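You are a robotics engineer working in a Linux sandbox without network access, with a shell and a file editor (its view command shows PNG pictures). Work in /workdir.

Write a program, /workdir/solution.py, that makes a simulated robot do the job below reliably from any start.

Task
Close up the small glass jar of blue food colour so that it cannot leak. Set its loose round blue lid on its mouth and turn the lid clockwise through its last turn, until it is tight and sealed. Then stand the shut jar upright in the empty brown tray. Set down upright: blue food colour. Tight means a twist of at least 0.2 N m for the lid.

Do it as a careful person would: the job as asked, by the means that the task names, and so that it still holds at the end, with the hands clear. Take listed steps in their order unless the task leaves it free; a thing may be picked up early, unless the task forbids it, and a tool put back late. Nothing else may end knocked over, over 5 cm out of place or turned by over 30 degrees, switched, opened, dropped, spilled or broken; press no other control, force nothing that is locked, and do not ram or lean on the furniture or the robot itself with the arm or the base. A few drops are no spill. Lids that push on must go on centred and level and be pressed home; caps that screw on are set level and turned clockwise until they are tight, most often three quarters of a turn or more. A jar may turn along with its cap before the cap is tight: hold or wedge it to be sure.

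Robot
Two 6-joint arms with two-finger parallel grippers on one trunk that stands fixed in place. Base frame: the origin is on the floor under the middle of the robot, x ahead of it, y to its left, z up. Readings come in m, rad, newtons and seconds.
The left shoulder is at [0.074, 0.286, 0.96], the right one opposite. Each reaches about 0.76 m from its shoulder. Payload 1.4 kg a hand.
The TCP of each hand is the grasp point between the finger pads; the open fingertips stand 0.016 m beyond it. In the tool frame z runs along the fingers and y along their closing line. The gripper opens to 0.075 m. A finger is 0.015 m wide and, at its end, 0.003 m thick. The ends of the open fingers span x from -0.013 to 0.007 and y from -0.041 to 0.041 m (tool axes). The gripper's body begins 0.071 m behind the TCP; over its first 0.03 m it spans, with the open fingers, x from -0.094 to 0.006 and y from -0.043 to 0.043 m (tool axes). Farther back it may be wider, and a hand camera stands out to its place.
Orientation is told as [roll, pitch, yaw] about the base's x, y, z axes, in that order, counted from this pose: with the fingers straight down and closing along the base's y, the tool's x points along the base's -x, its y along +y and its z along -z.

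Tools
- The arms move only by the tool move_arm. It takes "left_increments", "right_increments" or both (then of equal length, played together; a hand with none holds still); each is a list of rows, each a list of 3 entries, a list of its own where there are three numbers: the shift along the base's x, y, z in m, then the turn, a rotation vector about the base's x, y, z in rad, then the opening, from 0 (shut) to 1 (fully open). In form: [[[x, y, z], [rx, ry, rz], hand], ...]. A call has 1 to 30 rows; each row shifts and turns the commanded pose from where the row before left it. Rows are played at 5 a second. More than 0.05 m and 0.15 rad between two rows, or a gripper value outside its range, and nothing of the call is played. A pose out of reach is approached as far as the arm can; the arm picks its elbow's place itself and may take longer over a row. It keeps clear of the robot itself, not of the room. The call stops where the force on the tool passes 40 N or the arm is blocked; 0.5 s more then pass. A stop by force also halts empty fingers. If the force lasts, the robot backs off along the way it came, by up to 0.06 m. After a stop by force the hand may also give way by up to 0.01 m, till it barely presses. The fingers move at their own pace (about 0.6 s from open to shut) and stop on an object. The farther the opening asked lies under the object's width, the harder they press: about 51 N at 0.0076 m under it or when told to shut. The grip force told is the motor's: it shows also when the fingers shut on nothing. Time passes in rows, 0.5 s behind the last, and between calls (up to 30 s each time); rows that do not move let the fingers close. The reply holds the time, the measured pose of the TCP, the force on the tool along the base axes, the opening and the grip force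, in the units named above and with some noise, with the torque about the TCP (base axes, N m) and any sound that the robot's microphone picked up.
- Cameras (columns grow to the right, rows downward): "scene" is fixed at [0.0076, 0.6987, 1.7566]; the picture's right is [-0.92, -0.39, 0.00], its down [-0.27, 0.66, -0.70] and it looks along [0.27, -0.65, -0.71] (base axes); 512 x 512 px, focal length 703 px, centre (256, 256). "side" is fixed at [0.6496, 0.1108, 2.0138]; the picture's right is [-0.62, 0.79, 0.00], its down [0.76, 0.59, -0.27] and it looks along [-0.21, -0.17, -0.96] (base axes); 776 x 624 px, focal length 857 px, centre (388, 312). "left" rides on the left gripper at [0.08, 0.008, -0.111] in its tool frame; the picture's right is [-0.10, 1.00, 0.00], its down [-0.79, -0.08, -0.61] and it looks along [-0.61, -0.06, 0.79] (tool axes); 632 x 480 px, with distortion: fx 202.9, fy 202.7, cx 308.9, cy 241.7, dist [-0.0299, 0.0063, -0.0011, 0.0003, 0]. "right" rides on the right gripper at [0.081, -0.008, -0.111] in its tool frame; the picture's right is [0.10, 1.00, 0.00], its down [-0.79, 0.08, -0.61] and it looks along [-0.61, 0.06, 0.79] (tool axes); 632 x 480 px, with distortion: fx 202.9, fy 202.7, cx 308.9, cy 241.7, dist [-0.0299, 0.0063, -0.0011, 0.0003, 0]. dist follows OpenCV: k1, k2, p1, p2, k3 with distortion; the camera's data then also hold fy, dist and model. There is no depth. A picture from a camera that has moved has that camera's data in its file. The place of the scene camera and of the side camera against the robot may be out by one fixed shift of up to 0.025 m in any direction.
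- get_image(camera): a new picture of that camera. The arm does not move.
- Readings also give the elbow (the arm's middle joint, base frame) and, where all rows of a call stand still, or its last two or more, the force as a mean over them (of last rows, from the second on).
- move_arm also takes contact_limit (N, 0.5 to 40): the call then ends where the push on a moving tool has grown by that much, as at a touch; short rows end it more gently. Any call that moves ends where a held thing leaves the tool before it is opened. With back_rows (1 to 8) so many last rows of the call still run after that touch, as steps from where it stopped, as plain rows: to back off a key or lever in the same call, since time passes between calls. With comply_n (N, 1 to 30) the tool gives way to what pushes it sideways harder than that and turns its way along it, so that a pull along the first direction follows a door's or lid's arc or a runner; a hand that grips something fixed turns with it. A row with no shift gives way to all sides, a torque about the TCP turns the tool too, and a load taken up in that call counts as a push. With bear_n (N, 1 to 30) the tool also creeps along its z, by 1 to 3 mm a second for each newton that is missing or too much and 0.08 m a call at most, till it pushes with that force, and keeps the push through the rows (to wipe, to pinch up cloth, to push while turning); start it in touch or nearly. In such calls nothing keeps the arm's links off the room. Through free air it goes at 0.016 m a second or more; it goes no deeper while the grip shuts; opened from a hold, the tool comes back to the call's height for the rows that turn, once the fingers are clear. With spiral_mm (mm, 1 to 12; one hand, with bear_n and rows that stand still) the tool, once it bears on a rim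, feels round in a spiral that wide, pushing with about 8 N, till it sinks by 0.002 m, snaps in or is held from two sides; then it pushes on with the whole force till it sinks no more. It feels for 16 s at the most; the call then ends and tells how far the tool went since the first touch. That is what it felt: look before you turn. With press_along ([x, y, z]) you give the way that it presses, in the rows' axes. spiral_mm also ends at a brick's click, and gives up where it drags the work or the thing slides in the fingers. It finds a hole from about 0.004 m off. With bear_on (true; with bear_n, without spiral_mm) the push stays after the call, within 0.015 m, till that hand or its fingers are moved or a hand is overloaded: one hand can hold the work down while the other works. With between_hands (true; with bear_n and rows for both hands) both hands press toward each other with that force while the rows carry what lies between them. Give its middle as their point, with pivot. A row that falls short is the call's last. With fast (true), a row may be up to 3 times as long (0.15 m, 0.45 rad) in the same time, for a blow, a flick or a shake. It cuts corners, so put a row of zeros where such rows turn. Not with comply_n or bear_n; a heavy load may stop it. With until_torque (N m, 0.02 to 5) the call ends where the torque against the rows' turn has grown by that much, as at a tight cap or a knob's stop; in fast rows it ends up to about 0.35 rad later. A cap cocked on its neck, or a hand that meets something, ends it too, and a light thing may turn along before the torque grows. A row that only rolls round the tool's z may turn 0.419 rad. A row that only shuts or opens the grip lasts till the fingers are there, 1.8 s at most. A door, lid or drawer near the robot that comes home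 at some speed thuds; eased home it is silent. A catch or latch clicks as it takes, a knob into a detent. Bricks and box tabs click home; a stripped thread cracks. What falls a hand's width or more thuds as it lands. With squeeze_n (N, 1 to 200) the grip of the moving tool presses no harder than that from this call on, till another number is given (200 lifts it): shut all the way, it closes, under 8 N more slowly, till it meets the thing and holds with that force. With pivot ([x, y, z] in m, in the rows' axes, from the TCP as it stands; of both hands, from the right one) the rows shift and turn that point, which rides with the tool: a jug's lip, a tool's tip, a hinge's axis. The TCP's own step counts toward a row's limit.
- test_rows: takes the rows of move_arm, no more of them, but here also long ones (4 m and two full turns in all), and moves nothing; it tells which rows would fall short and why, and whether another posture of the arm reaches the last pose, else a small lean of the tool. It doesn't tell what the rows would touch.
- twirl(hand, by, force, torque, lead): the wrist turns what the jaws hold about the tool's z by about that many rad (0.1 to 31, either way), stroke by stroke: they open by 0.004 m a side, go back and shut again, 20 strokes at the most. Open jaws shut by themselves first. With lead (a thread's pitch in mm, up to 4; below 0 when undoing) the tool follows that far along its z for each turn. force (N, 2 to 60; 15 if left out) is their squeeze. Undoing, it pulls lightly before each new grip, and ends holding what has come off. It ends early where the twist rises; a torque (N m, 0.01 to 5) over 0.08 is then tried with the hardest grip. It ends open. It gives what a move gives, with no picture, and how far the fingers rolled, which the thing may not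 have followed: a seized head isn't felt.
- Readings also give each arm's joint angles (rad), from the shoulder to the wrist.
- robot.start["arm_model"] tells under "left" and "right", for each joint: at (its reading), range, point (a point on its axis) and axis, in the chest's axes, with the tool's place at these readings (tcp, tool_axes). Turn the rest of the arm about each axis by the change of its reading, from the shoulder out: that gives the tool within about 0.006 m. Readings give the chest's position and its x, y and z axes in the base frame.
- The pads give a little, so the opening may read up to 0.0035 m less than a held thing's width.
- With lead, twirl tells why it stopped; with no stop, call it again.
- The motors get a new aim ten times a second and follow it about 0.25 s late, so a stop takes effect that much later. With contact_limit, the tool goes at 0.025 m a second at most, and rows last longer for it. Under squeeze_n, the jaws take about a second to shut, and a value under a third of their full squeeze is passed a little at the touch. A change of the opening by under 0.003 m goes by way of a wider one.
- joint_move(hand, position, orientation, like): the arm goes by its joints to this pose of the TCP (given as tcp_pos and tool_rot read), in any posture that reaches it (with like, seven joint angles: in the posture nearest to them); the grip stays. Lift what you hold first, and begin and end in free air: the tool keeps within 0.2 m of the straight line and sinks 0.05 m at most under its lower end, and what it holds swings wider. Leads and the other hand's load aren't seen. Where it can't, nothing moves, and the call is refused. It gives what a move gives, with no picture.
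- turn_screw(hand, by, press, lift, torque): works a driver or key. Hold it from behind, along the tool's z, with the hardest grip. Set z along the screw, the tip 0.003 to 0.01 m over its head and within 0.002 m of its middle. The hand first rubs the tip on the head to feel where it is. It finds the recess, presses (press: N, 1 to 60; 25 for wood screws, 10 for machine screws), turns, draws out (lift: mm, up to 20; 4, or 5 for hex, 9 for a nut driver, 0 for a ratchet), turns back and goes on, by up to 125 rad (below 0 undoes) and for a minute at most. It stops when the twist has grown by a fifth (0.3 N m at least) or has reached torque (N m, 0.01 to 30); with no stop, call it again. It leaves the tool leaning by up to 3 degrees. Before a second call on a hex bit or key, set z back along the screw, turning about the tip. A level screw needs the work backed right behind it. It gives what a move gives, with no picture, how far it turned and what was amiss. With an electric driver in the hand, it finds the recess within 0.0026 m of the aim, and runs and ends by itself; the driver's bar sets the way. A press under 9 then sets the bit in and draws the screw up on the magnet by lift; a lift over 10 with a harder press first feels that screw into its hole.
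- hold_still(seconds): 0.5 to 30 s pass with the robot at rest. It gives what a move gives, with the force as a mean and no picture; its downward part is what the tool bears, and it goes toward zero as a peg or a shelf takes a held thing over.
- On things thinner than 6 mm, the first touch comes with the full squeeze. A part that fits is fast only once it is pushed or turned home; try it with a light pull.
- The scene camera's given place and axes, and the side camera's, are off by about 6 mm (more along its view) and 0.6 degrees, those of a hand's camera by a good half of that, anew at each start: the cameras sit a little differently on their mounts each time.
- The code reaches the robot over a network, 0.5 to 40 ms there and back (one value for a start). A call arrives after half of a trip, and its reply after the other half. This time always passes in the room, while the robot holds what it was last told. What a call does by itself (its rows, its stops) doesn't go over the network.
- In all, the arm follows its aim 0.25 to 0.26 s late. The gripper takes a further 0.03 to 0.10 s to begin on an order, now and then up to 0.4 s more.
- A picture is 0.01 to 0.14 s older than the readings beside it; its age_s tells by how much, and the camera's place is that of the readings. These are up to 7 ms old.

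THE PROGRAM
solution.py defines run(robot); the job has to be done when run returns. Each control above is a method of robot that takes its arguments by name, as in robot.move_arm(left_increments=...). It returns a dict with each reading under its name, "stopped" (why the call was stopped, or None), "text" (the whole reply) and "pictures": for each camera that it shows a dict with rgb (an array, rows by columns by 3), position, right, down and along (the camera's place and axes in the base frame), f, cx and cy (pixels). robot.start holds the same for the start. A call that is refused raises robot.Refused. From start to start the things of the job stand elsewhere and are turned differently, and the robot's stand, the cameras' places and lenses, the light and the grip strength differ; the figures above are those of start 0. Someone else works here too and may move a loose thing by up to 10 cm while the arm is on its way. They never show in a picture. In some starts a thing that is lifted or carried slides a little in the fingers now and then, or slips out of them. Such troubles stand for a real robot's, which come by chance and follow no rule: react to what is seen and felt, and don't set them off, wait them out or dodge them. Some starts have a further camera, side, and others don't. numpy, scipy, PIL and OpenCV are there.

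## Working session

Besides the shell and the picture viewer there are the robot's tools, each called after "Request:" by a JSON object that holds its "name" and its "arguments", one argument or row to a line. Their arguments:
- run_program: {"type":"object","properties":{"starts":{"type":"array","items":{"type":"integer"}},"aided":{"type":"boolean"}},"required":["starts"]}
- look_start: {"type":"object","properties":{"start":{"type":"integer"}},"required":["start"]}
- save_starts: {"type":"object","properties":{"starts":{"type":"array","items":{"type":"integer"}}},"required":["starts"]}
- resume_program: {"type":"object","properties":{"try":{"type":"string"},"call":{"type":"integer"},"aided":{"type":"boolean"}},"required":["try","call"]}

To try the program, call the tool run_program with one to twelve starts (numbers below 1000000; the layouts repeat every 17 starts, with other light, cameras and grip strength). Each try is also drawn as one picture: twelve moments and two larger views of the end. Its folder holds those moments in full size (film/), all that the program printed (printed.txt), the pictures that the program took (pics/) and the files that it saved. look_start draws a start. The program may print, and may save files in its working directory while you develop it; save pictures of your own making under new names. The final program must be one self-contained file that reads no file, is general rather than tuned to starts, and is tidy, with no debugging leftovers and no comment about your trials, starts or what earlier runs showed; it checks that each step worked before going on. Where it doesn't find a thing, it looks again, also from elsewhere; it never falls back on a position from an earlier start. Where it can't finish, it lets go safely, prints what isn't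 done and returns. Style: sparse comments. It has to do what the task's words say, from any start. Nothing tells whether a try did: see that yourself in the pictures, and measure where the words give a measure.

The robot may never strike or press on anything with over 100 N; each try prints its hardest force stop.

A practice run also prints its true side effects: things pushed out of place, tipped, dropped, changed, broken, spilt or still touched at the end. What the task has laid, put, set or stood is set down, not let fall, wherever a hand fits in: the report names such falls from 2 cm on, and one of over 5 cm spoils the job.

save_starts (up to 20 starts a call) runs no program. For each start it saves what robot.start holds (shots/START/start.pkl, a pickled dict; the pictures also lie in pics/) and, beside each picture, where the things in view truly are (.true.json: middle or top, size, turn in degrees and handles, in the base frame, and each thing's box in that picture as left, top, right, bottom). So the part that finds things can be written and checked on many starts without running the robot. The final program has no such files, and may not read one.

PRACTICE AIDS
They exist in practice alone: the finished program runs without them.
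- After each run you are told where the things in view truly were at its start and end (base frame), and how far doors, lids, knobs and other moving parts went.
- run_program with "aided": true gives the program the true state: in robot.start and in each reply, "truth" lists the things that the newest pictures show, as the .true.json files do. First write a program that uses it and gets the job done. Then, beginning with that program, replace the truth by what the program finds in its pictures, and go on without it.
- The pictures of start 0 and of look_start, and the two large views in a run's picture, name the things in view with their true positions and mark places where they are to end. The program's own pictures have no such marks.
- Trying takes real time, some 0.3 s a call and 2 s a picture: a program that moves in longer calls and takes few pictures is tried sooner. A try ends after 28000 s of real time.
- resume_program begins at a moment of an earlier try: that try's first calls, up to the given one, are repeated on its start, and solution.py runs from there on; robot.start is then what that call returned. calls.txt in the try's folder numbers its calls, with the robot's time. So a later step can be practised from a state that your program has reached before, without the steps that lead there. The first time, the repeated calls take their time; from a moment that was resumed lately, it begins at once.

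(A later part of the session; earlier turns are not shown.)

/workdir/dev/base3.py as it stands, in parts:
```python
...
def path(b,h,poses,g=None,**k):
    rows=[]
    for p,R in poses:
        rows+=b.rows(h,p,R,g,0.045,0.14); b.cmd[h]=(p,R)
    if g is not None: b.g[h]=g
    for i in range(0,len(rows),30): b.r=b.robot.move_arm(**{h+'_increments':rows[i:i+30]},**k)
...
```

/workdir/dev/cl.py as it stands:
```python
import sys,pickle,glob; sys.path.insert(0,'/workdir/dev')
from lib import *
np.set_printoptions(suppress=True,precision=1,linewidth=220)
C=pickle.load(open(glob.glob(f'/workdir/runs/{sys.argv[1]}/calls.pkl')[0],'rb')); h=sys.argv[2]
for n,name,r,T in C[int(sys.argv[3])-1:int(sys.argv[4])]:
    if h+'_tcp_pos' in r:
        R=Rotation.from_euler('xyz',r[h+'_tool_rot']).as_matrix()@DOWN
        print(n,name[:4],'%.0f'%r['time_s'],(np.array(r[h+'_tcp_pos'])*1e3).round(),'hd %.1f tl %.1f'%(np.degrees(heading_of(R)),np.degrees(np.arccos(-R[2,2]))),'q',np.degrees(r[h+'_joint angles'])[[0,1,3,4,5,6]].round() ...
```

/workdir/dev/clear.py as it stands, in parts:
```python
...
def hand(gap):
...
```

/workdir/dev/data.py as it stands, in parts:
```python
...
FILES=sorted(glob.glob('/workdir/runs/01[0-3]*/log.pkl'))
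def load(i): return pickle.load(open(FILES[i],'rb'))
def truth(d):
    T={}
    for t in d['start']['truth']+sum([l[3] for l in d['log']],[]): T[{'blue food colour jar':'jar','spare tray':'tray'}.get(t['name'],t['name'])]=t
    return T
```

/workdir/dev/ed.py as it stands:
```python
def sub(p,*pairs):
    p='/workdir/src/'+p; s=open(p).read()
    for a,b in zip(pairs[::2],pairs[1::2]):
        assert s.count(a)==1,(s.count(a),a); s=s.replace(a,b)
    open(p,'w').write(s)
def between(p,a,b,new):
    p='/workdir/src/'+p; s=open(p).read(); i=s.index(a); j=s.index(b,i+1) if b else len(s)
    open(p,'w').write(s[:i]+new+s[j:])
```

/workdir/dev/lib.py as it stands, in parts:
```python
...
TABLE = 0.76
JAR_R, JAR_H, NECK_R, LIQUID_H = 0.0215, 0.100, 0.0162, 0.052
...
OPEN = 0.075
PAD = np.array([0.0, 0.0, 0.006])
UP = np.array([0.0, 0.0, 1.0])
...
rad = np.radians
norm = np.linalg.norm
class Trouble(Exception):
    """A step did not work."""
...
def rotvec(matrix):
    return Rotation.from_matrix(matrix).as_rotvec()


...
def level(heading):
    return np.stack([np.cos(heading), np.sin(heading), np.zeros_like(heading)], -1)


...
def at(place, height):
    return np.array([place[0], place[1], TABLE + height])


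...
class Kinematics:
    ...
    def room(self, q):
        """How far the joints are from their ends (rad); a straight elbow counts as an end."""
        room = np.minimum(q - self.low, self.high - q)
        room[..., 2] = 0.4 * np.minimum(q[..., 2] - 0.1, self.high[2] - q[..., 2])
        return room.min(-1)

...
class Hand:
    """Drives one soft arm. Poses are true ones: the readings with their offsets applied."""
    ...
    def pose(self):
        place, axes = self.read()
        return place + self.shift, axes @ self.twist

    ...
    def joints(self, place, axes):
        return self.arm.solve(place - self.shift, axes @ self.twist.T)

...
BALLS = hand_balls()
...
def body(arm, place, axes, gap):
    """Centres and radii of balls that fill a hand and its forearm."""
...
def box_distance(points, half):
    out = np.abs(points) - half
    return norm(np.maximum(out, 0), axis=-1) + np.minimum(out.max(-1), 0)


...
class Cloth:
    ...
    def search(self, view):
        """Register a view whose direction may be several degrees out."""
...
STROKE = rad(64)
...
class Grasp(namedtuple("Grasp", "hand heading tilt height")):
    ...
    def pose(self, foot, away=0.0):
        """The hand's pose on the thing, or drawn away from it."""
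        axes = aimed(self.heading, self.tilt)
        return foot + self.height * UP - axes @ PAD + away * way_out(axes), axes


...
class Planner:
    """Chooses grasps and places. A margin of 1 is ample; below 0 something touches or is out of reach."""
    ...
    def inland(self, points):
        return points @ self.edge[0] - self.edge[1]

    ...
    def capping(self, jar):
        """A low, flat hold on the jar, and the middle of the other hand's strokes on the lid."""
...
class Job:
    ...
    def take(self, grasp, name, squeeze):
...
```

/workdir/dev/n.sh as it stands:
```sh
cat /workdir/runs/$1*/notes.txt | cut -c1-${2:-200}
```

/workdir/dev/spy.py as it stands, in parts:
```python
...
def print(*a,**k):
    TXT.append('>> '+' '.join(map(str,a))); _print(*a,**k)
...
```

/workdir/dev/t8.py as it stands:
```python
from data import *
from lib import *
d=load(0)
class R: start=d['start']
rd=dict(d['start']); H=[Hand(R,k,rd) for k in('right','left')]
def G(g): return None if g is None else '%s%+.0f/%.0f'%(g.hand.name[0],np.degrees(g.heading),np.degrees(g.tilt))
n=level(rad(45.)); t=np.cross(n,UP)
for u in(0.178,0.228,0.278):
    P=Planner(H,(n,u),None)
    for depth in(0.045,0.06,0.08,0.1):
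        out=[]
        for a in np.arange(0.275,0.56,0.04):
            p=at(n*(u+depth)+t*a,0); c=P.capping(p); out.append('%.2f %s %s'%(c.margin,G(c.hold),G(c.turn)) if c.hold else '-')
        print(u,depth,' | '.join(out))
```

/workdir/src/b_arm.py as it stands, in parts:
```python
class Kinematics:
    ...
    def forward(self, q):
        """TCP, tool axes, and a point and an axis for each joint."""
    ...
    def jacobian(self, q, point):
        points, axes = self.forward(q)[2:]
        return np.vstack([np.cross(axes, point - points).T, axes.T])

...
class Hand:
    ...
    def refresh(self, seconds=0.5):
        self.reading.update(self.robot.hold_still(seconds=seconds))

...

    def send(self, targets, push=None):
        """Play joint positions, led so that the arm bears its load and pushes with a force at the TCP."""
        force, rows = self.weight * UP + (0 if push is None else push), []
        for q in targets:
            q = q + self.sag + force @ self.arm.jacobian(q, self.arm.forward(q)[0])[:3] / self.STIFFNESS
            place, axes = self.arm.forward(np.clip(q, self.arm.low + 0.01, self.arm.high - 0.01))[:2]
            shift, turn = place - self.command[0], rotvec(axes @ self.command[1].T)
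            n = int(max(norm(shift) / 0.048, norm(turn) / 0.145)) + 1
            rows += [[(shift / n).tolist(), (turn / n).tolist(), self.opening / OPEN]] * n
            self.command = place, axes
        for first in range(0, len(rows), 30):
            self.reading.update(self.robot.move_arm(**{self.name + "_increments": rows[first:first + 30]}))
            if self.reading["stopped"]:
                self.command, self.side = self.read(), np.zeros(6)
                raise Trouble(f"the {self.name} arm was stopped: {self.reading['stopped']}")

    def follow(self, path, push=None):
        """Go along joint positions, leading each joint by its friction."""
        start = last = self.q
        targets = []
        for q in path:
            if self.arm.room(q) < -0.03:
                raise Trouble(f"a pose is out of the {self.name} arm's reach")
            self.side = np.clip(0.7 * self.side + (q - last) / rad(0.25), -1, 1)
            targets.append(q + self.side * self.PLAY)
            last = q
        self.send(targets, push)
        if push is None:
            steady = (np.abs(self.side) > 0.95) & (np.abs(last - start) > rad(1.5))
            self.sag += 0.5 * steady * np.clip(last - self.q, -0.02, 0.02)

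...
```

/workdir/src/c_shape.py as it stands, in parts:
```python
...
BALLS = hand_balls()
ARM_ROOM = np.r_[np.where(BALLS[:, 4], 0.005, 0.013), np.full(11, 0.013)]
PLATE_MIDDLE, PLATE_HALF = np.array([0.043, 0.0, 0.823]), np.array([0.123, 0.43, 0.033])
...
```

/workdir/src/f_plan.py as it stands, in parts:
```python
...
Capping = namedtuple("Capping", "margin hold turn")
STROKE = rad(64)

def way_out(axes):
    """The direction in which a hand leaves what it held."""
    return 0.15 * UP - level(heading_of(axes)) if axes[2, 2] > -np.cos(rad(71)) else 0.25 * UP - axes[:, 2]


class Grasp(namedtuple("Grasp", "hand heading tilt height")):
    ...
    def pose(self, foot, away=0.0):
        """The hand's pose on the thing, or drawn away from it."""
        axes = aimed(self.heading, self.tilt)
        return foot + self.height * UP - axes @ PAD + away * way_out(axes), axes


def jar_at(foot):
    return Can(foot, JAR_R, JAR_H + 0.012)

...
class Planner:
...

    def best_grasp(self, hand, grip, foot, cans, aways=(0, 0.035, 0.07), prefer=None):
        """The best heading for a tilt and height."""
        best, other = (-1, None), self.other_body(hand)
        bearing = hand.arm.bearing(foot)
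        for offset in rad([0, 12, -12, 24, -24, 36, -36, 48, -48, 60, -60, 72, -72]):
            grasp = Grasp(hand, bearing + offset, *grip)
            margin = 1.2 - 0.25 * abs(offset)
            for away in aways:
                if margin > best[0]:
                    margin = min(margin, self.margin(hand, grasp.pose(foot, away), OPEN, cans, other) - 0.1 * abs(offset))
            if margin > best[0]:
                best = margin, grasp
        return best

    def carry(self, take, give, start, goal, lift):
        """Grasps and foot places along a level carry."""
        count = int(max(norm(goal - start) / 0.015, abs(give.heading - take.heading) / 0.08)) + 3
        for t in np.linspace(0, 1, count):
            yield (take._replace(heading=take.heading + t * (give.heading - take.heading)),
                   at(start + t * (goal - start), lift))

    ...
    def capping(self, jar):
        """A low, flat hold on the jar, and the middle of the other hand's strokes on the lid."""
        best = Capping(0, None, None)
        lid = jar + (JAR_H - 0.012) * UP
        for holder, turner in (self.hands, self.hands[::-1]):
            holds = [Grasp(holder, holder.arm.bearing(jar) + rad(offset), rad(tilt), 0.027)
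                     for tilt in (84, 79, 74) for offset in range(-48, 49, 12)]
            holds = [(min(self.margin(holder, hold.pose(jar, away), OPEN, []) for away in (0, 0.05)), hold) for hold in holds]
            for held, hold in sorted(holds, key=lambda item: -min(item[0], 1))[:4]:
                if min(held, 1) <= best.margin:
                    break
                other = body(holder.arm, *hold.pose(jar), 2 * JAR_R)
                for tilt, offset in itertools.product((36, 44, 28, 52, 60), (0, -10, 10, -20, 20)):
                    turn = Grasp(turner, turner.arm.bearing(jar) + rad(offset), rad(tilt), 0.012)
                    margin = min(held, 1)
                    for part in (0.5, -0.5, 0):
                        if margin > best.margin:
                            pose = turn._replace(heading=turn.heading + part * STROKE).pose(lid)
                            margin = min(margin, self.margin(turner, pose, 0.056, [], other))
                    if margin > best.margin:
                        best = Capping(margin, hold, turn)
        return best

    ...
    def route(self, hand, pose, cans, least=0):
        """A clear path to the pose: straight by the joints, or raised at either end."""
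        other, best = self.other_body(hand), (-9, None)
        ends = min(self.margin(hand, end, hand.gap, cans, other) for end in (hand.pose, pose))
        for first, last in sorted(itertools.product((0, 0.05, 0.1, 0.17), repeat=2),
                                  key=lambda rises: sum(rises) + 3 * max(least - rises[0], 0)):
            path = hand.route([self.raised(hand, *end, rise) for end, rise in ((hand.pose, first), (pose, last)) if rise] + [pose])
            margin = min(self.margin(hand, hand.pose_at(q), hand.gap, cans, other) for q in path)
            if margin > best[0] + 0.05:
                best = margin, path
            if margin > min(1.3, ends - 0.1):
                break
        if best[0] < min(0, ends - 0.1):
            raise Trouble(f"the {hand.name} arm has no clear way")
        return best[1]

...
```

```bash
cd /workdir; sh dev/n.sh 016_start9 170; for i in 0 1 2 3 4 5 6 7; do echo == $i; cat runs/017_start$i/printed.txt | cut -c1-200 | head -12; done
```

```text
28 #22 tray middle=[198. 226. 760.] score=0.83 | J [448 -31 810] y155 t0 L [ 552 -141  769] y-45 t0
28 #22 find t=[449.  -31.5 760. ] ax[0. 0.] f0.85 score=0.73 | J [448 -31 810] y155 t0 L [ 552 -141  769] y-45 t0
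28 #22 lid_on t=[449.8 -30.7 840.5] ax[ -0.5 -12.7] f0.51 blue=0.00 | J [448 -31 810] y155 t0 L [ 552 -141  769] y-45 t0
28 #22 find t=[ 551.9 -141.2  760. ] ax[ 0. -0.] f0.99 score=0.78 | J [448 -31 810] y155 t0 L [ 552 -141  769] y-45 t0
28 #22 seating m=(1.00 r+18/30 r+35/30 [449. -32. 860.] 0.12) | J [448 -31 810] y155 t0 L [ 552 -141  769] y-45 t0
43 #28 confirm jar t=[448.7 -31.2 760. ] ax[-0.  0.] f0.81 score=0.80 n=3 | J [448 -31 810] y155 t0 L [ 552 -141  769] y-45 t0
43 #28 confirm lid t=[ 552.1 -141.2  760. ] ax[ 0. -0.] f1.00 score=0.91 n=3 | J [448 -31 810] y155 t0 L [ 552 -141  769] y-45 t0
47 #31 confirm jar t=[448.6 -29.4 760. ] ax[0. 0.] f0.72 score=0.98 n=1 | J [448 -31 810] y155 t0 L [ 552 -141  769] y-45 t0
47 #31 confirm lid t=[ 551.6 -141.3  760. ] ax[ 0. -0.] f1.00 score=0.95 n=1 | J [448 -31 810] y155 t0 L [ 552 -141  769] y-45 t0
54 #36 took lid gap=38.30 foot=[ 551. -141.  760.] | J [448 -31 810] y155 t0 L [ 551 -141  769] y-45 t0
60 #42 confirm jar t=[449.3 -30.8 760. ] ax[-0.  0.] f0.87 score=0.89 n=3 | J [448 -31 810] y155 t0 L [448 -28 908] y-28 t1
69 #50 confirm jar t=[449.3 -31.  760. ] ax[-0. -0.] f0.91 score=0.64 n=2 | J [448 -31 810] y155 t0 L [447 -29 876] y-28 t1
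69 #50 sight t=[447.5 -29.2 866.5] ax[2.3 1.1] f0.88 was=[447. -29. 866.] | J [448 -31 810] y155 t0 L [447 -29 876] y-28 t1
73 #55 probe depth=[0.7 0.  2.4] | J [448 -31 810] y155 t0 L [449 -30 872] y-28 t0
74 #56 probe depth=[-0.2  0.7  0.2] | J [448 -31 810] y155 t0 L [449 -30 871] y-28 t0
75 #57 probe depth=[-0.5  0.5 -1.4] | J [448 -31 810] y155 t0 L [449 -30 869] y-28 t1
76 #58 probe depth=[-0.5  0.5 -1.3] | J [448 -31 810] y155 t0 L [449 -30 869] y-28 t1
76 #59 probe depth=[-0.3  0.3 -1.8] | J [448 -31 810] y155 t0 L [449 -30 869] y-28 t1
77 #60 probe depth=[-0.2  0.2 -1.9] | J [448 -31 810] y155 t0 L [449 -30 869] y-28 t1
81 #66 confirm jar t=[449.2 -31.1 760. ] ax[-0.  0.] f0.91 score=0.63 n=2 | J [448 -31 810] y155 t0 L [447 -29 875] y-28 t1
81 #66 sight t=[447.2 -29.8 865.7] ax[3.3 0.5] f0.93 was=[447. -30. 866.] | J [448 -31 810] y155 t0 L [447 -29 875] y-28 t1
86 #72 probe depth=[ 1.5 -0.4  2.2] | J [448 -31 810] y155 t0 L [450 -30 872] y-28 t1
87 #73 probe depth=[-0.6 -0.  -1.8] | J [448 -31 810] y155 t0 L [449 -31 868] y-28 t1
88 #74 probe depth=[-0.2  0.1 -1.7] | J [448 -31 810] y155 t0 L [449 -31 868] y-28 t1
88 #75 probe depth=[-1.2 -0.1 -4.8] | J [448 -31 810] y155 t0 L [449 -31 865] y-28 t1
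94 #81 confirm jar t=[449.8 -30.6 760. ] ax[-0.  0.] f0.95 score=0.92 n=1 | J [448 -31 810] y155 t0 L [448 -31 857] y-28 t0
96 #83 lid_on t=[448.3 -31.3 847.6] ax[3.2 0. ] f0.93 blue=0.59 | J [448 -31 810] y155 t0 L [448 -31 857] y-28 t0
102 #85 capping c=(0.03 r+47/74 l-30/28) | J [448 -31 810] y155 t0 L [448 -31 857] y-28 t0
102 #85 shift jar m=(0.38 r+35/48 r+23/48 [ 481. -118.  760.] 0.01) | J [448 -31 810] y155 t0 L [448 -31 857] y-28 t0
109 #91 confirm jar t=[449.2 -30.7 760. ] ax[-0.  0.] f0.90 score=0.88 n=3 | J [448 -31 810] y155 t0 L [448 -31 857] y-28 t0
114 #94 confirm jar t=[450.1 -30.2 760. ] ax[0. 0.] f0.95 score=0.76 n=1 | J [448 -31 810] y155 t0 L [448 -31 857] y-28 t0
121 #99 took jar gap=42.60 foot=[450. -30. 760.] | J [448 -31 810] y155 t0 L [448 -31 858] y-28 t0
123 #102 sight t=[439.7 -38.2 760.2] ax[4.4 3.3] f0.73 was=[441. -37. 761.] | J [441 -36 811] y155 t2 L [443 -35 858] y-28 t2
127 #107 sight t=[ 469.6 -123.2  766.6] ax[7.  3.8] f0.71 was=[ 471. -123.  765.] | J [ 472 -121  816] y144 t2 L [ 474 -121  863] y-40 t2
131 #111 down foot=[ 482. -117.  760.] goal=[ 481. -118.  760.] | J [ 479 -119  810] y144 t1 L [ 479 -120  858] y-39 t1
137 #119 confirm jar t=[ 480.8 -117.7  760. ] ax[-0.  0.] f0.90 score=0.77 n=3 | J [ 480 -118  810] y144 t0 L [ 480 -118  857] y-39 t0
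142 #120 capping c=(0.50 r+71/84 l-65/52) | J [ 480 -118  810] y144 t0 L [ 480 -118  857] y-39 t0
146 #126 confirm jar t=[ 480.1 -117.6  760. ] ax[-0. -0.] f0.91 score=0.88 n=3 | J [ 480 -118  810] y144 t0 L [ 480 -118  857] y-39 t0
162 #135 took jar gap=41.30 foot=[ 480. -118.  760.] | J [ 482 -119  810] y144 t1 L [ 482 -119  858] y-40 t1
167 #138 lid_on t=[ 483.3 -119.4  848.3] ax[ 2.3 -1.2] f0.88 blue=0.76 | J [ 482 -119  810] y144 t1 L [ 482 -119  858] y-40 t1
175 #146 took lid gap=38.00 foot=[ 484. -118.  848.] | J [ 482 -118  810] y144 t1 L [ 482 -118  858] y-40 t1
184 #155 turn turned=63.80 twist=0.12 T=0.13 | J [ 482 -119  810] y144 t2 L [ 483 -120  857] y-103 t2
192 #161 took lid gap=38.00 foot=[ 483. -120.  848.] | J [ 482 -119  810] y144 t1 L [ 483 -120  857] y-105 t1
201 #170 turn turned=127.19 twist=0.10 T=0.07 | J [ 482 -120  810] y144 t2 L [ 483 -121  856] y-168 t2
209 #177 took lid gap=38.00 foot=[ 483. -119.  847.] | J [ 482 -119  810] y144 t1 L [ 482 -120  856] y-168 t1
218 #186 turn turned=190.37 twist=0.12 T=0.09 | J [ 482 -120  810] y144 t2 L [ 482 -121  856] y128 t2
227 #194 took lid gap=38.00 foot=[ 483. -120.  848.] | J [ 482 -119  810] y144 t1 L [ 482 -120  856] y128 t1
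234 #202 turn turned=245.71 twist=0.21 T=0.23 | J [ 482 -119  810] y144 t1 L [ 482 -120  855] y73 t2
235 #203 turn turned=249.16 twist=0.23 T=0.25 | J [ 482 -119  810] y144 t1 L [ 482 -120  855] y69 t1
236 #204 turn turned=253.23 twist=0.24 T=0.29 | J [ 482 -119  810] y144 t1 L [ 482 -120  855] y65 t2
249 #216 took lid gap=38.00 foot=[ 484. -119.  848.] | J [ 482 -119  810] y144 t1 L [ 482 -120  855] y65 t1
251 #218 turn turned=256.02 twist=0.27 T=0.35 | J [ 482 -119  810] y144 t1 L [ 483 -120  855] y63 t1
252 #219 turn turned=259.68 twist=0.36 T=0.39 | J [ 483 -119  810] y144 t1 L [ 483 -120  855] y59 t1
253 #220 turn turned=263.48 twist=0.38 T=0.43 | J [ 483 -119  810] y144 t1 L [ 483 -120  855] y55 t1
254 #221 turn turned=267.67 twist=0.38 T=0.42 | J [ 483 -119  810] y144 t1 L [ 483 -120  855] y51 t1
255 #222 turn turned=269.61 twist=0.83 T=0.88 | J [ 484 -119  810] y143 t2 L [ 485 -120  855] y49 t2
270 #235 confirm jar t=[ 483.4 -117.8  760. ] ax[-0.  0.] f0.72 score=0.92 n=3 | J [ 483 -118  810] y143 t0 L [ 483 -118  854] y50 t0
277 #236 shift jar m=(0.82 r+23/48 r+119/48 [236. 219. 763.] 0.03) | J [ 483 -118  810] y143 t0 L [ 483 -118  854] y50 t0
282 #242 confirm jar t=[ 484.2 -117.7  760. ] ax[-0. -0.] f0.86 score=0.91 n=3 | J [ 483 -118  810] y143 t0 L [ 483 -118  854] y50 t0
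286 #245 confirm jar t=[ 484.8 -117.4  760. ] ax[0. 0.] f0.88 score=0.78 n=1 | J [ 483 -118  810] y143 t0 L [ 483 -118  854] y50 t0
293 #250 took jar gap=42.60 foot=[ 485. -118.  760.] | J [ 483 -118  810] y143 t0 L [ 483 -118  855] y50 t0
296 #253 sight t=[ 472.7 -122.8  780.4] ax[2.2 0.5] f0.69 was=[ 473. -123.  778.] | J [ 473 -122  829] y143 t3 L [ 475 -121  873] y50 t3
304 #258 sight t=[237.8 213.2 785.7] ax[-1.3  2.7] f0.62 was=[236. 214. 788.] | J [241 217 828] y-121 t4 L [240 220 872] y146 t4
310 #264 down foot=[238. 222. 770.] goal=[236. 219. 763.] | J [240 225 813] y-120 t2 L [239 227 858] y147 t2
316 #272 confirm jar t=[240.4 223.3 763. ] ax[ 0. -0.] f0.60 score=0.81 n=3 | J [241 224 813] y-120 t0 L [241 224 857] y147 t0
323 #279 tray middle=[198. 226. 760.] score=0.68 | J [241 224 813] y-120 t0 L [241 224 857] y147 t0
323 #279 find t=[241.4 223.  763. ] ax[-0.  0.] f0.91 score=0.70 | J [241 224 813] y-120 t0 L [241 224 857] y147 t0
323 #279 lid_on t=[240.5 222.5 846.7] ax[-0.6  0.7] f0.82 blue=0.80 | J [241 224 813] y-120 t0 L [241 224 857] y147 t0
>> DONE 323.4 279 turned 270 J [241 224 813] y-120 t0 L [241 224 857] y147 t0
== 0
Looking again, as the right hand missed the lid.
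Looking again, as the lid did not come tight in its last turn.
Looking again, as the lid did not come tight in its last turn.
Looking again, as the lid did not come tight in its last turn.
Looking again, as the lid did not come tight in its last turn.
FAILED Trouble('the lid did not come tight in its last turn') 
== 1
Looking again, as the jar is not where it was.
Looking again, as the jar is not where it was.
Looking again, as the jar is not where it was.
Looking again, as the jar is not where it was.
Looking again, as the jar is not where it was.
FAILED Trouble('the jar is not where it was') 
== 2
Looking again, as the jar is not where it was.
Looking again, as the jar is not where it was.
Looking again, as the jar is not where it was.
Looking again, as the jar is not where it was.
Looking again, as the jar is not where it was.
FAILED Trouble('the jar is not where it was') 
== 3
Looking again, as the lid is not where it was.
Looking again, as the lid is not where it was.
Looking again, as the lid is not where it was.
Looking again, as the lid is not where it was.
Looking again, as the lid is not where it was.
FAILED Trouble('the lid is not where it was') 
== 4
Looking again, as the jar is not where it was.
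Looking again, as the jar is not where it was.
Looking again, as the jar is not where it was.
Looking again, as the jar is not where it was.
Looking again, as the jar is not where it was.
FAILED Trouble('the jar is not where it was') 
== 5
Looking again, as a pose is out of the right arm's reach.
Looking again, as the jar is not where it was.
Looking again, as the jar is not where it was.
Looking again, as the jar is not where it was.
Looking again, as the jar is not where it was.
FAILED Trouble('the jar is not where it was') 
== 6
Looking again, as the right hand missed the lid.
Looking again, as the left arm has no clear way.
Looking again, as the left arm has no clear way.
Looking again, as the left arm has no clear way.
Looking again, as the left arm has no clear way.
FAILED Trouble('the left arm has no clear way') 
== 7
Looking again, as the jar is not where it was.
Looking again, as the jar is not where it was.
Looking again, as the jar is not where it was.
Looking again, as the jar is not where it was.
Looking again, as the jar is not where it was.
FAILED Trouble('the jar is not where it was') 
```

View /workdir/start0/pics/000_side.png

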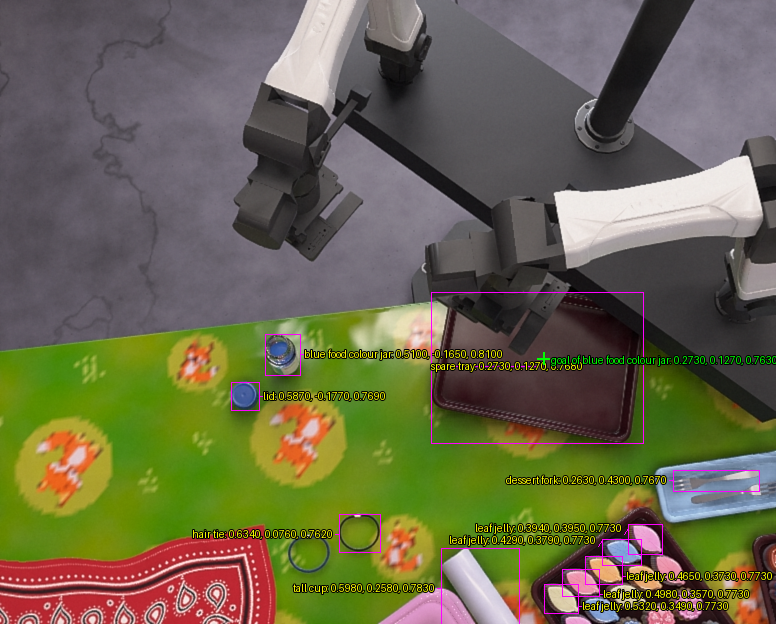

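```bash
cd /workdir; cat dev/data.py; cd dev; python3 - <<'E'
from data import *
import json,glob,numpy as np
for s in range(17):
    T={}
    for f in glob.glob(f'/workdir/shots/{s}/pics/*.true.json'):
        j=json.load(open(f)); j=j if isinstance(j,list) else j.get('things',j)
        for t in j: T[t['name']]=t
    print(s,{k:(np.round(np.array(v['centre'][:2])*1e3).astype(int).tolist(),v.get('yaw')) for k,v in T.items()})
E
ls /workdir/runs/016_start9 /workdir/runs/016_start9/film
```

```text
import pickle,glob,numpy as np,cv2,sys
sys.path.insert(0,'/workdir'); sys.path.insert(0,'/workdir/dev')
np.set_printoptions(suppress=True,precision=2,linewidth=200)
FILES=sorted(glob.glob('/workdir/runs/01[0-3]*/log.pkl'))
def load(i): return pickle.load(open(FILES[i],'rb'))
def truth(d):
    T={}
    for t in d['start']['truth']+sum([l[3] for l in d['log']],[]): T[{'blue food colour jar':'jar','spare tray':'tray'}.get(t['name'],t['name'])]=t
    return T
/workdir/runs/016_start9:
calls.pkl
calls.txt
film
film.png
log.pkl
notes.txt
pics
printed.txt
solution.py

/workdir/runs/016_start9/film:
00_0s.png
01_19s.png
02_49s.png
03_66s.png
04_88s.png
05_109s.png
06_137s.png
07_166s.png
08_205s.png
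09_255s.png
10_303s.png
11_324s.pngTraceback (most recent call last):
  File "<stdin>", line 8, in <module>
KeyError: 'centre'
```

```bash
cd /workdir/dev; python3 - <<'E'
from data import *
import re
rows=[]
for i,f in enumerate(FILES):
    d=load(i); T=truth(d); s=int(re.search(r'start(\d+)',f).group(1))
    n=np.array([1,1])/2**.5; t=np.array([1,-1])/2**.5
    u=np.array(T['lid']['centre'][:2])@n-0.112
    g=lambda k:(np.array(T[k]['centre'][:2])*1e3).astype(int).tolist()
    h=lambda k:'(d%3.0f a%4.0f)'%((np.array(T[k]['centre'][:2])@n-u)*1e3,np.array(T[k]['centre'][:2])@t*1e3)
    rows.append((s%17,'u%.3f'%u,'jar',g('jar'),h('jar'),'lid',g('lid'),h('lid'),'tray',g('tray'),h('tray'),T['tray']['yaw'],i))
for r in sorted(rows): print(*r)
E
python3 t8.py
```

```text
0 u0.178 jar [510, -165] (d 66 a 477) lid [587, -177] (d112 a 540) tray [273, 127] (d105 a 103) -153.0 0
0 u0.178 jar [510, -165] (d 66 a 477) lid [587, -177] (d112 a 540) tray [273, 127] (d105 a 103) -153.0 3
0 u0.178 jar [510, -165] (d 66 a 477) lid [587, -177] (d112 a 540) tray [273, 127] (d105 a 103) -153.0 14
1 u0.278 jar [465, 71] (d101 a 279) lid [622, -71] (d112 a 490) tray [336, 244] (d133 a  65) -136.0 4
1 u0.278 jar [465, 72] (d101 a 278) lid [622, -70] (d112 a 489) tray [336, 244] (d132 a  65) -136.0 15
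2 u0.278 jar [588, -49] (d103 a 450) lid [658, -106] (d112 a 540) tray [420, 143] (d120 a 196) -64.0 5
2 u0.278 jar [588, -49] (d103 a 450) lid [658, -106] (d112 a 540) tray [420, 143] (d120 a 196) -64.0 16
3 u0.179 jar [579, -84] (d171 a 469) lid [552, -141] (d112 a 490) tray [390, 112] (d176 a 197) 51.0 6
3 u0.179 jar [579, -84] (d171 a 469) lid [552, -141] (d112 a 490) tray [390, 113] (d177 a 196) 51.0 17
4 u0.178 jar [552, -165] (d 96 a 507) lid [622, -212] (d112 a 590) tray [320, 110] (d126 a 148) -124.0 7
5 u0.278 jar [562, 106] (d194 a 322) lid [658, -106] (d112 a 540) tray [345, 191] (d101 a 109) 53.0 8
6 u0.228 jar [532, -77] (d 94 a 431) lid [658, -177] (d112 a 590) tray [288, 164] (d 91 a  88) 35.0 9
7 u0.179 jar [631, -83] (d209 a 505) lid [552, -141] (d112 a 490) tray [301, 135] (d130 a 117) -38.0 10
8 u0.228 jar [566, 13] (d181 a 391) lid [587, -106] (d112 a 490) tray [368, 149] (d137 a 155) 31.0 11
9 u0.179 jar [448, -31] (d116 a 339) lid [552, -141] (d112 a 490) tray [200, 227] (d123 a -19) 40.0 12
10 u0.278 jar [521, -53] (d 53 a 406) lid [658, -106] (d112 a 540) tray [383, 204] (d137 a 127) -35.0 18
11 u0.228 jar [553, -57] (d123 a 431) lid [658, -177] (d112 a 590) tray [296, 173] (d104 a  87) 27.0 19
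12 u0.178 jar [514, -233] (d 21 a 528) lid [587, -177] (d112 a 540) tray [358, 158] (d187 a 141) 39.0 20
13 u0.179 jar [509, 64] (d227 a 315) lid [552, -141] (d112 a 490) tray [228, 177] (d108 a  36) -118.0 21
14 u0.228 jar [752, -148] (d199 a 636) lid [658, -177] (d112 a 590) tray [448, 62] (d133 a 273) 30.0 22
15 u0.278 jar [712, 31] (d247 a 482) lid [622, -70] (d112 a 489) tray [431, 147] (d130 a 201) 131.0 1
16 u0.178 jar [464, -175] (d 26 a 452) lid [622, -212] (d112 a 590) tray [289, 168] (d145 a  86) -132.0 2
16 u0.178 jar [464, -175] (d 26 a 452) lid [622, -212] (d112 a 590) tray [289, 168] (d145 a  86) -132.0 13
0.178 0.045 0.36 r+90/84 l-49/36 | 0.35 r+84/84 l-59/36 | 0.35 r+79/84 l-58/36 | - | 0.21 r+68/84 l-68/52 | 0.02 l+0/84 r+16/28 | - | -
0.178 0.06 0.35 r+90/84 l-47/36 | 0.36 r+85/84 l-57/36 | 0.34 r+79/84 l-57/28 | 0.36 r+74/84 l-67/36 | 0.20 r+69/84 l-67/52 | - | - | -
0.178 0.08 - | - | - | - | 0.19 r+70/84 l-65/52 | - | - | -
0.178 0.1 - | - | - | - | - | - | - | -
0.228 0.045 0.35 r+90/84 l-53/36 | 0.35 r+85/84 l-53/36 | 0.35 r+80/84 l-63/36 | 0.36 r+75/84 l-63/36 | 0.17 r+71/84 l-63/52 | - | - | -
0.228 0.06 0.00 r+90/79 l-61/28 | 0.35 r+85/84 l-51/28 | 0.35 r+81/84 l-61/36 | 0.35 r+76/84 l-62/36 | 0.14 r+71/84 l-62/52 | - | - | -
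0.228 0.08 - | - | - | - | 0.11 r+72/84 l-40/36 | - | - | -
0.228 0.1 - | - | - | - | - | - | - | -
0.278 0.045 0.34 r+91/84 l-46/36 | 0.35 r+86/84 l-57/36 | 0.36 r+81/84 l-58/36 | 0.33 r+77/84 l-28/28 | 0.11 r+73/84 l-39/36 | - | - | -
0.278 0.06 - | 0.36 r+86/84 l-55/36 | 0.35 r+82/84 l-56/36 | 0.33 r+66/84 l-37/28 | 0.11 r+73/84 l-37/36 | - | - | -
0.278 0.08 - | - | 0.33 r+70/84 l-44/28 | 0.32 r+66/84 l-35/28 | - | - | - | -
0.278 0.1 - | - | - | - | - | - | - | -
```

```bash
cd /workdir/dev; cat > t9.py <<'E'
from data import *
from lib import *
d=load(0)
class R: start=d['start']
rd=dict(d['start']); H=[Hand(R,k,rd) for k in('right','left')]
n=level(rad(45.)); t=np.cross(n,UP)
def parts(P,hand,pose,gap,other=None):
    centres,radii=body(hand.arm,*pose,gap); tips=0.02*(radii<0.0045)
    table=box_distance(np.c_[P.inland(centres)-1,centres[:,2]-TABLE+1],1)+tips-radii
    o='room %.2f table %.1f@%s'%(hand.arm.room(hand.joints(*pose))/0.16,table.min()*1e3,BALLS[min(table.argmin(),len(BALLS)-1),:3]*1e3)
    if other is not None:
        D=cdist(centres,other[0])-other[1]-radii[:,None]; f=np.r_[BALLS[:,4]!=0,np.zeros(11,bool)]
        o+=' ff %.0f fb %.0f bf %.0f bb %.0f'%tuple(1e3*D[a][:,b].min() for a in(f,~f) for b in(f,~f))
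    return o
u=0.228; P=Planner(H,(n,u),None)
for depth in(0.045,0.06):
  for a in(0.32,0.36,0.40):
    p=at(n*(u+depth)+t*a,0); c=P.capping(p)
    print(depth,a,c.margin,np.degrees([c.hold.heading,c.hold.tilt,c.turn.heading,c.turn.tilt]),parts(P,c.hold.hand,c.hold.pose(p),OPEN))
    other=body(c.hold.hand.arm,*c.hold.pose(p),2*JAR_R)
    for part in(.5,0,-.5): print('    ',parts(P,c.turn.hand,c.turn._replace(heading=c.turn.heading+part*STROKE).pose(p+0.088*UP),.056,other))
E
python3 t9.py
```

```text
0.045 0.32 0.3493425017922202 [ 84.55  84.   -52.86  36.  ] room 1.35 table 21.0@[  3.74   4.65 -17.  ]
     room 3.31 table 109.0@[ 5.6  2.  13. ] ff 16 fb 34 bf 50 bb 60
     room 3.37 table 109.0@[ 5.6  2.  13. ] ff 16 fb 39 bf 71 bb 82
     room 2.97 table 109.0@[ 5.6  2.  13. ] ff 22 fb 52 bf 85 bb 95
0.045 0.36 0.3497059173098194 [ 79.56  84.   -63.02  36.  ] room 1.47 table 21.0@[  3.74   4.65 -17.  ]
     room 2.81 table 109.0@[ 5.6  2.  13. ] ff 16 fb 33 bf 54 bb 65
     room 2.73 table 109.0@[ 5.6  2.  13. ] ff 16 fb 40 bf 74 bb 85
     room 1.98 table 109.0@[ 5.6  2.  13. ] ff 24 fb 55 bf 87 bb 97
0.045 0.4 0.35206905677908873 [ 74.77  84.   -63.16  36.  ] room 1.64 table 21.0@[  3.74   4.65 -17.  ]
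     room 2.08 table 109.0@[ 5.6  2.  13. ] ff 16 fb 33 bf 51 bb 61
     room 1.99 table 109.0@[ 5.6  2.  13. ] ff 16 fb 39 bf 71 bb 82
     room 0.85 table 109.0@[ 5.6  2.  13. ] ff 22 fb 52 bf 86 bb 95
0.06 0.32 0.34449780143988623 [ 84.83  84.   -51.11  28.  ] room 1.58 table 20.8@[  85.    0. -117.]
     room 2.79 table 109.2@[ 5.6  2.  13. ] ff 16 fb 32 bf 50 bb 60
     room 2.87 table 109.2@[ 5.6  2.  13. ] ff 16 fb 36 bf 67 bb 76
     room 2.53 table 109.2@[ 5.6  2.  13. ] ff 21 fb 48 bf 77 bb 85
0.06 0.36 0.35811339258824215 [ 79.99  84.   -61.4   36.  ] room 1.70 table 21.0@[  3.74   4.65 -17.  ]
     room 2.80 table 109.0@[ 5.6  2.  13. ] ff 16 fb 33 bf 53 bb 64
     room 2.72 table 109.0@[ 5.6  2.  13. ] ff 16 fb 40 bf 73 bb 84
     room 1.96 table 109.0@[ 5.6  2.  13. ] ff 24 fb 54 bf 87 bb 97
0.06 0.4 0.3472291171074265 [ 75.33  84.   -61.66  36.  ] room 1.88 table 21.0@[  3.74   4.65 -17.  ]
     room 2.07 table 109.0@[ 5.6  2.  13. ] ff 16 fb 34 bf 50 bb 60
     room 1.97 table 109.0@[ 5.6  2.  13. ] ff 16 fb 38 bf 71 bb 82
     room 0.82 table 109.0@[ 5.6  2.  13. ] ff 22 fb 52 bf 85 bb 95
```

```bash
cd /workdir; cp -r src src_018; cat > dev/e.py <<'E'
from ed import *
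sub('c_shape.py','np.where(BALLS[:, 4], 0.005, 0.013), np.full(11, 0.013)','np.where(BALLS[:, 4], 0.001, 0.015), np.full(11, 0.015)')
between('b_arm.py','    def send(','    def follow(','''    def bearing_load(self, q, push=None):
        """The pose to command for these joints, so that the arm bears its load and pushes with a force at the TCP."""
        force = self.weight * UP + (0 if push is None else push)
        q = q + self.sag + force @ self.arm.jacobian(q, self.arm.forward(q)[0])[:3] / self.STIFFNESS
        return self.arm.forward(np.clip(q, self.arm.low + 0.01, self.arm.high - 0.01))[:2]

    def allows(self, path):
        """Whether the robot would go through these joint positions without falling short."""
        poses = [self.command] + [self.bearing_load(q) for q in path[::-(len(path) // 30 + 1)][::-1]]
        rows = [[(b[0] - a[0]).tolist(), rotvec(b[1] @ a[1].T).tolist(), self.opening / OPEN]
                for a, b in zip(poses, poses[1:])]
        return f"{self.name} hand would fall short" not in self.robot.test_rows(**{self.name + "_increments": rows})

    def send(self, targets, push=None):
        rows = []
        for q in targets:
            place, axes = self.bearing_load(q, push)
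            shift, turn = place - self.command[0], rotvec(axes @ self.command[1].T)
            n = int(max(norm(shift) / 0.048, norm(turn) / 0.145)) + 1
            rows += [[(shift / n).tolist(), (turn / n).tolist(), self.opening / OPEN]] * n
            self.command = place, axes
        for first in range(0, len(rows), 30):
            reply = self.robot.move_arm(**{self.name + "_increments": rows[first:first + 30]})
            self.reading.update(reply)
            if reply["stopped"] or "out of reach" in reply["text"]:
                self.refresh()
                self.command, self.side = self.bearing_load(self.q), np.zeros(6)
                raise Trouble(f"the {self.name} arm stopped short ({reply['stopped'] or 'out of reach'})")

''')
sub('f_plan.py','''        return foot + self.height * UP - axes @ PAD + away * way_out(axes), axes
''','''        return foot + self.height * UP - axes @ PAD + away * way_out(axes), axes

    def turned(self, angle):
        return self._replace(heading=self.heading + angle)
''','''            yield (take._replace(heading=take.heading + t * (give.heading - take.heading)),
                   at(start + t * (goal - start), lift))''','''            yield take.turned(t * (give.heading - take.heading)), at(start + t * (goal - start), lift)''',
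'''                            pose = turn._replace(heading=turn.heading + part * STROKE).pose(lid)
                            margin = min(margin, self.margin(turner, pose, 0.056, [], other))''',
'''                            margin = min(margin, self.margin(turner, turn.turned(part * STROKE).pose(lid), REGRIP, [], other))''',
'STROKE = rad(64)','STROKE, REGRIP = rad(64), 0.056',
'''            if margin > best[0] + 0.05:
                best = margin, path
            if margin > min(1.3, ends - 0.1):
                break
''','''            if margin > max(best[0] + 0.05, min(0, ends - 0.1)) and hand.allows(path):
                best = margin, path
            if best[0] > min(1.3, ends - 0.1):
                break
''','''        if best[0] < min(0, ends - 0.1):
''','''        if best[1] is None:
''','cans, aways=(0, 0.035, 0.07), prefer=None)','cans, aways=(0, 0.035, 0.07))')
E
python3 dev/e.py; sh dev/mk.sh; python3 - <<'E'
import pickle
C=pickle.load(open('/workdir/runs/017_start0/calls.pkl','rb'))
print({k for c in C for k in c[2]})
E
grep -n "seating\|shift\|capping\|sight\|took\|down" runs/017_start6/notes.txt | cut -c1-190 | head -30
```

```text
{'left_finger_gap', 'right_tcp_pos', 'time_s', "left joints allow a turn about the tool's z of", 'chest position', 'right_elbow', 'left_ft_force', 'left_joint angles', 'chest axes', 'left_grasp_force', 'right_finger_gap', "right joints allow a turn about the tool's z of", 'right hand out of reach, approached as far as the arm can', 'left_ft_torque', 'right_mean force', 'left_elbow', 'left_tcp_pos', 'right_ft_force', 'right_grasp_force', 'left_mean force', 'taken', 'right_ft_torque', 'stopped', 'right_joint angles', 'left_tool_rot', 'right_tool_rot'}
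5:28 #22 seating m=(0.94 r+11/36 r+25/36 [532. -80. 860.] 0.12) | J [532 -77 810] y-25 t0 L [ 658 -177  769] y-45 t0
10:55 #38 took lid gap=37.80 foot=[ 657. -182.  760.] | J [532 -77 810] y-25 t0 L [ 658 -178  769] y-45 t0
13:71 #53 sight t=[532.2 -78.6 868.4] ax[2.1 1.8] f0.84 was=[533. -78. 867.] | J [532 -77 810] y-25 t0 L [533 -75 877] y-31 t0
21:90 #70 capping c=(0.19 r+49/79 l-49/36) | J [532 -77 810] y-24 t0 L [532 -77 857] y-32 t0
22:90 #70 shift jar m=(0.56 r+25/48 r+24/48 [ 502. -101.  760.] 0.01) | J [532 -77 810] y-24 t0 L [532 -77 857] y-32 t0
25:108 #84 took jar gap=42.00 foot=[535. -78. 760.] | J [532 -77 810] y-24 t0 L [532 -77 858] y-32 t0
26:112 #89 sight t=[530.2 -80.1 769.8] ax[2.1 1.1] f0.61 was=[532. -79. 768.] | J [530 -78 819] y-24 t1 L [531 -77 866] y-32 t1
27:114 #94 sight t=[500.5 -98.5 785.8] ax[ 4.1 -0.1] f0.54 was=[505. -97. 784.] | J [501 -96 810] y-21 t1 L [501 -96 858] y-28 t1
28:121 #102 down foot=[519. -91. 784.] goal=[ 502. -101.  760.] ok=True | J [515 -91 810] y-21 t1 L [516 -90 858] y-29 t1
30:131 #111 capping c=(0.54 l+7/84 r+24/28) | J [515 -91 810] y-21 t0 L [515 -91 857] y-29 t0
32:150 #125 took jar gap=42.40 foot=[515. -93. 760.] | J [516 -96 810] y-20 t2 L [517 -98 858] y-27 t2
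34:160 #133 took lid gap=38.00 foot=[520. -97. 848.] | J [516 -96 810] y-20 t2 L [517 -98 858] y-27 t2
42:216 #180 capping c=(0.59 l+7/84 r+14/28) | J [514 -97 810] y-19 t0 L [514 -97 857] y-32 t0
44:235 #194 took jar gap=42.20 foot=[514. -99. 760.] | J [ 515 -103  810] y-18 t2 L [ 515 -105  858] y-31 t2
46:247 #204 took lid gap=37.80 foot=[ 517. -105.  848.] | J [ 515 -103  810] y-18 t2 L [ 515 -105  858] y-31 t2
48:269 #225 took lid gap=37.80 foot=[ 511. -108.  847.] | J [ 513 -105  811] y-18 t2 L [ 513 -106  858] y-17 t2
50:291 #246 took lid gap=38.60 foot=[ 508. -110.  847.] | J [ 512 -105  811] y-17 t4 L [ 509 -107  858] y-73 t4
53:315 #268 took lid gap=38.20 foot=[ 509. -110.  847.] | J [ 513 -105  811] y-15 t5 L [ 509 -106  857] y-134 t5
55:339 #289 took lid gap=37.60 foot=[ 510. -109.  847.] | J [ 514 -103  811] y-15 t5 L [ 510 -105  856] y161 t5
```

```bash
cd /workdir; python3 dev/cl.py 017_start6 right 83 103 jar | cut -c1-170; grep -n "^9[0-4] \|^ *9[0-4][:. ]" runs/017_start6/calls.txt | cut -c1-250
```

```text
83 move 108 [533. -78. 813.] hd 25.6 tl 48.1 q [ 25.  37. 107. -12.  89.  -0.] gap 42.0 F [ 3.  2. -0.] j[532 -77 810]y-24 t0
84 move 108 [533. -78. 813.] hd 25.7 tl 48.1 q [ 25.  37. 107. -12.  89.  -0.] gap 42.0 F [1. 0. 0.] j[532 -77 810]y-24 t0
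85 move 109 [529. -79. 818.] hd 25.7 tl 46.9 q [ 25.  36. 106. -10.  89.  -0.] gap 42.0 F [ 0.  0. -5.] j[529 -79 814]y-24 t1
86 move 110 [531. -81. 820.] hd 25.6 tl 47.2 q [ 25.  36. 106. -10.  89.  -0.] gap 42.0 F [-2. -0. -2.] j[529 -78 816]y-24 t1
87 move 111 [531. -78. 823.] hd 25.6 tl 47.5 q [ 25.  36. 106. -10.  89.  -0.] gap 42.0 F [-0.  0. -5.] j[530 -78 819]y-24 t1
88 hold 112 [531. -78. 823.] hd 25.7 tl 47.6 q [ 25.  36. 106. -10.  89.  -0.] gap 42.0 F [ 0.  1. -6.] j[530 -78 819]y-24 t1
90 move 114 [504. -97. 836.] hd 25.3 tl 49.7 q [ 24.  28. 117. -15.  89.  -0.] gap 41.4 F [ 3.  3. -0.] j[501 -96 810]y-21 t1
91 hold 114 [504. -98. 836.] hd 25.2 tl 49.7 q [ 24.  28. 117. -15.  89.  -0.] gap 41.4 F [ 4.  2. -0.] j[501 -96 810]y-21 t1
95 move 116 [511. -94. 834.] hd 25.2 tl 54.4 q [ 25.  29. 120. -23.  90.  -1.] gap 41.4 F [0. 0. 5.] j[510 -93 810]y-21 t0
96 move 117 [512. -94. 834.] hd 25.0 tl 54.3 q [ 24.  30. 120. -24.  90.  -1.] gap 41.4 F [-3. -1.  7.] j[510 -93 810]y-21 t0
97 move 117 [511. -94. 834.] hd 25.0 tl 54.4 q [ 25.  30. 120. -24.  90.  -1.] gap 41.4 F [-0. -1.  6.] j[510 -93 810]y-21 t0
98 move 118 [511. -94. 834.] hd 25.0 tl 54.6 q [ 25.  30. 120. -24.  90.  -1.] gap 41.4 F [-0.  0.  7.] j[510 -93 810]y-21 t0
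99 move 119 [511. -93. 835.] hd 24.9 tl 55.4 q [ 25.  29. 121. -25.  90.  -0.] gap 41.4 F [ 2. -0.  3.] j[510 -93 810]y-21 t0
100 move 120 [514. -93. 835.] hd 24.8 tl 55.7 q [ 25.  30. 120. -26.  90.  -0.] gap 41.4 F [-4. -3.  5.] j[512 -92 810]y-21 t1
101 move 120 [516. -90. 834.] hd 25.0 tl 56.6 q [ 25.  30. 120. -27.  90.  -0.] gap 41.4 F [-2. -1.  6.] j[515 -91 810]y-21 t1
102 move 121 [517. -92. 834.] hd 24.8 tl 56.9 q [ 25.  30. 121. -28.  90.  -0.] gap 41.4 F [-1. -0.  6.] j[515 -91 810]y-21 t1
103 move 122 [517. -91. 835.] hd 24.8 tl 57.1 q [ 25.  30. 121. -28.  90.  -0.] gap 41.4 F [-1. -1.  2.] j[515 -91 810]y-21 t1
90:90 113.5 s move_arm
91:91 114.5 s hold_still
92:92 114.5 s get_image
93:93 114.7 s get_image
94:94 114.7 s get_image
```

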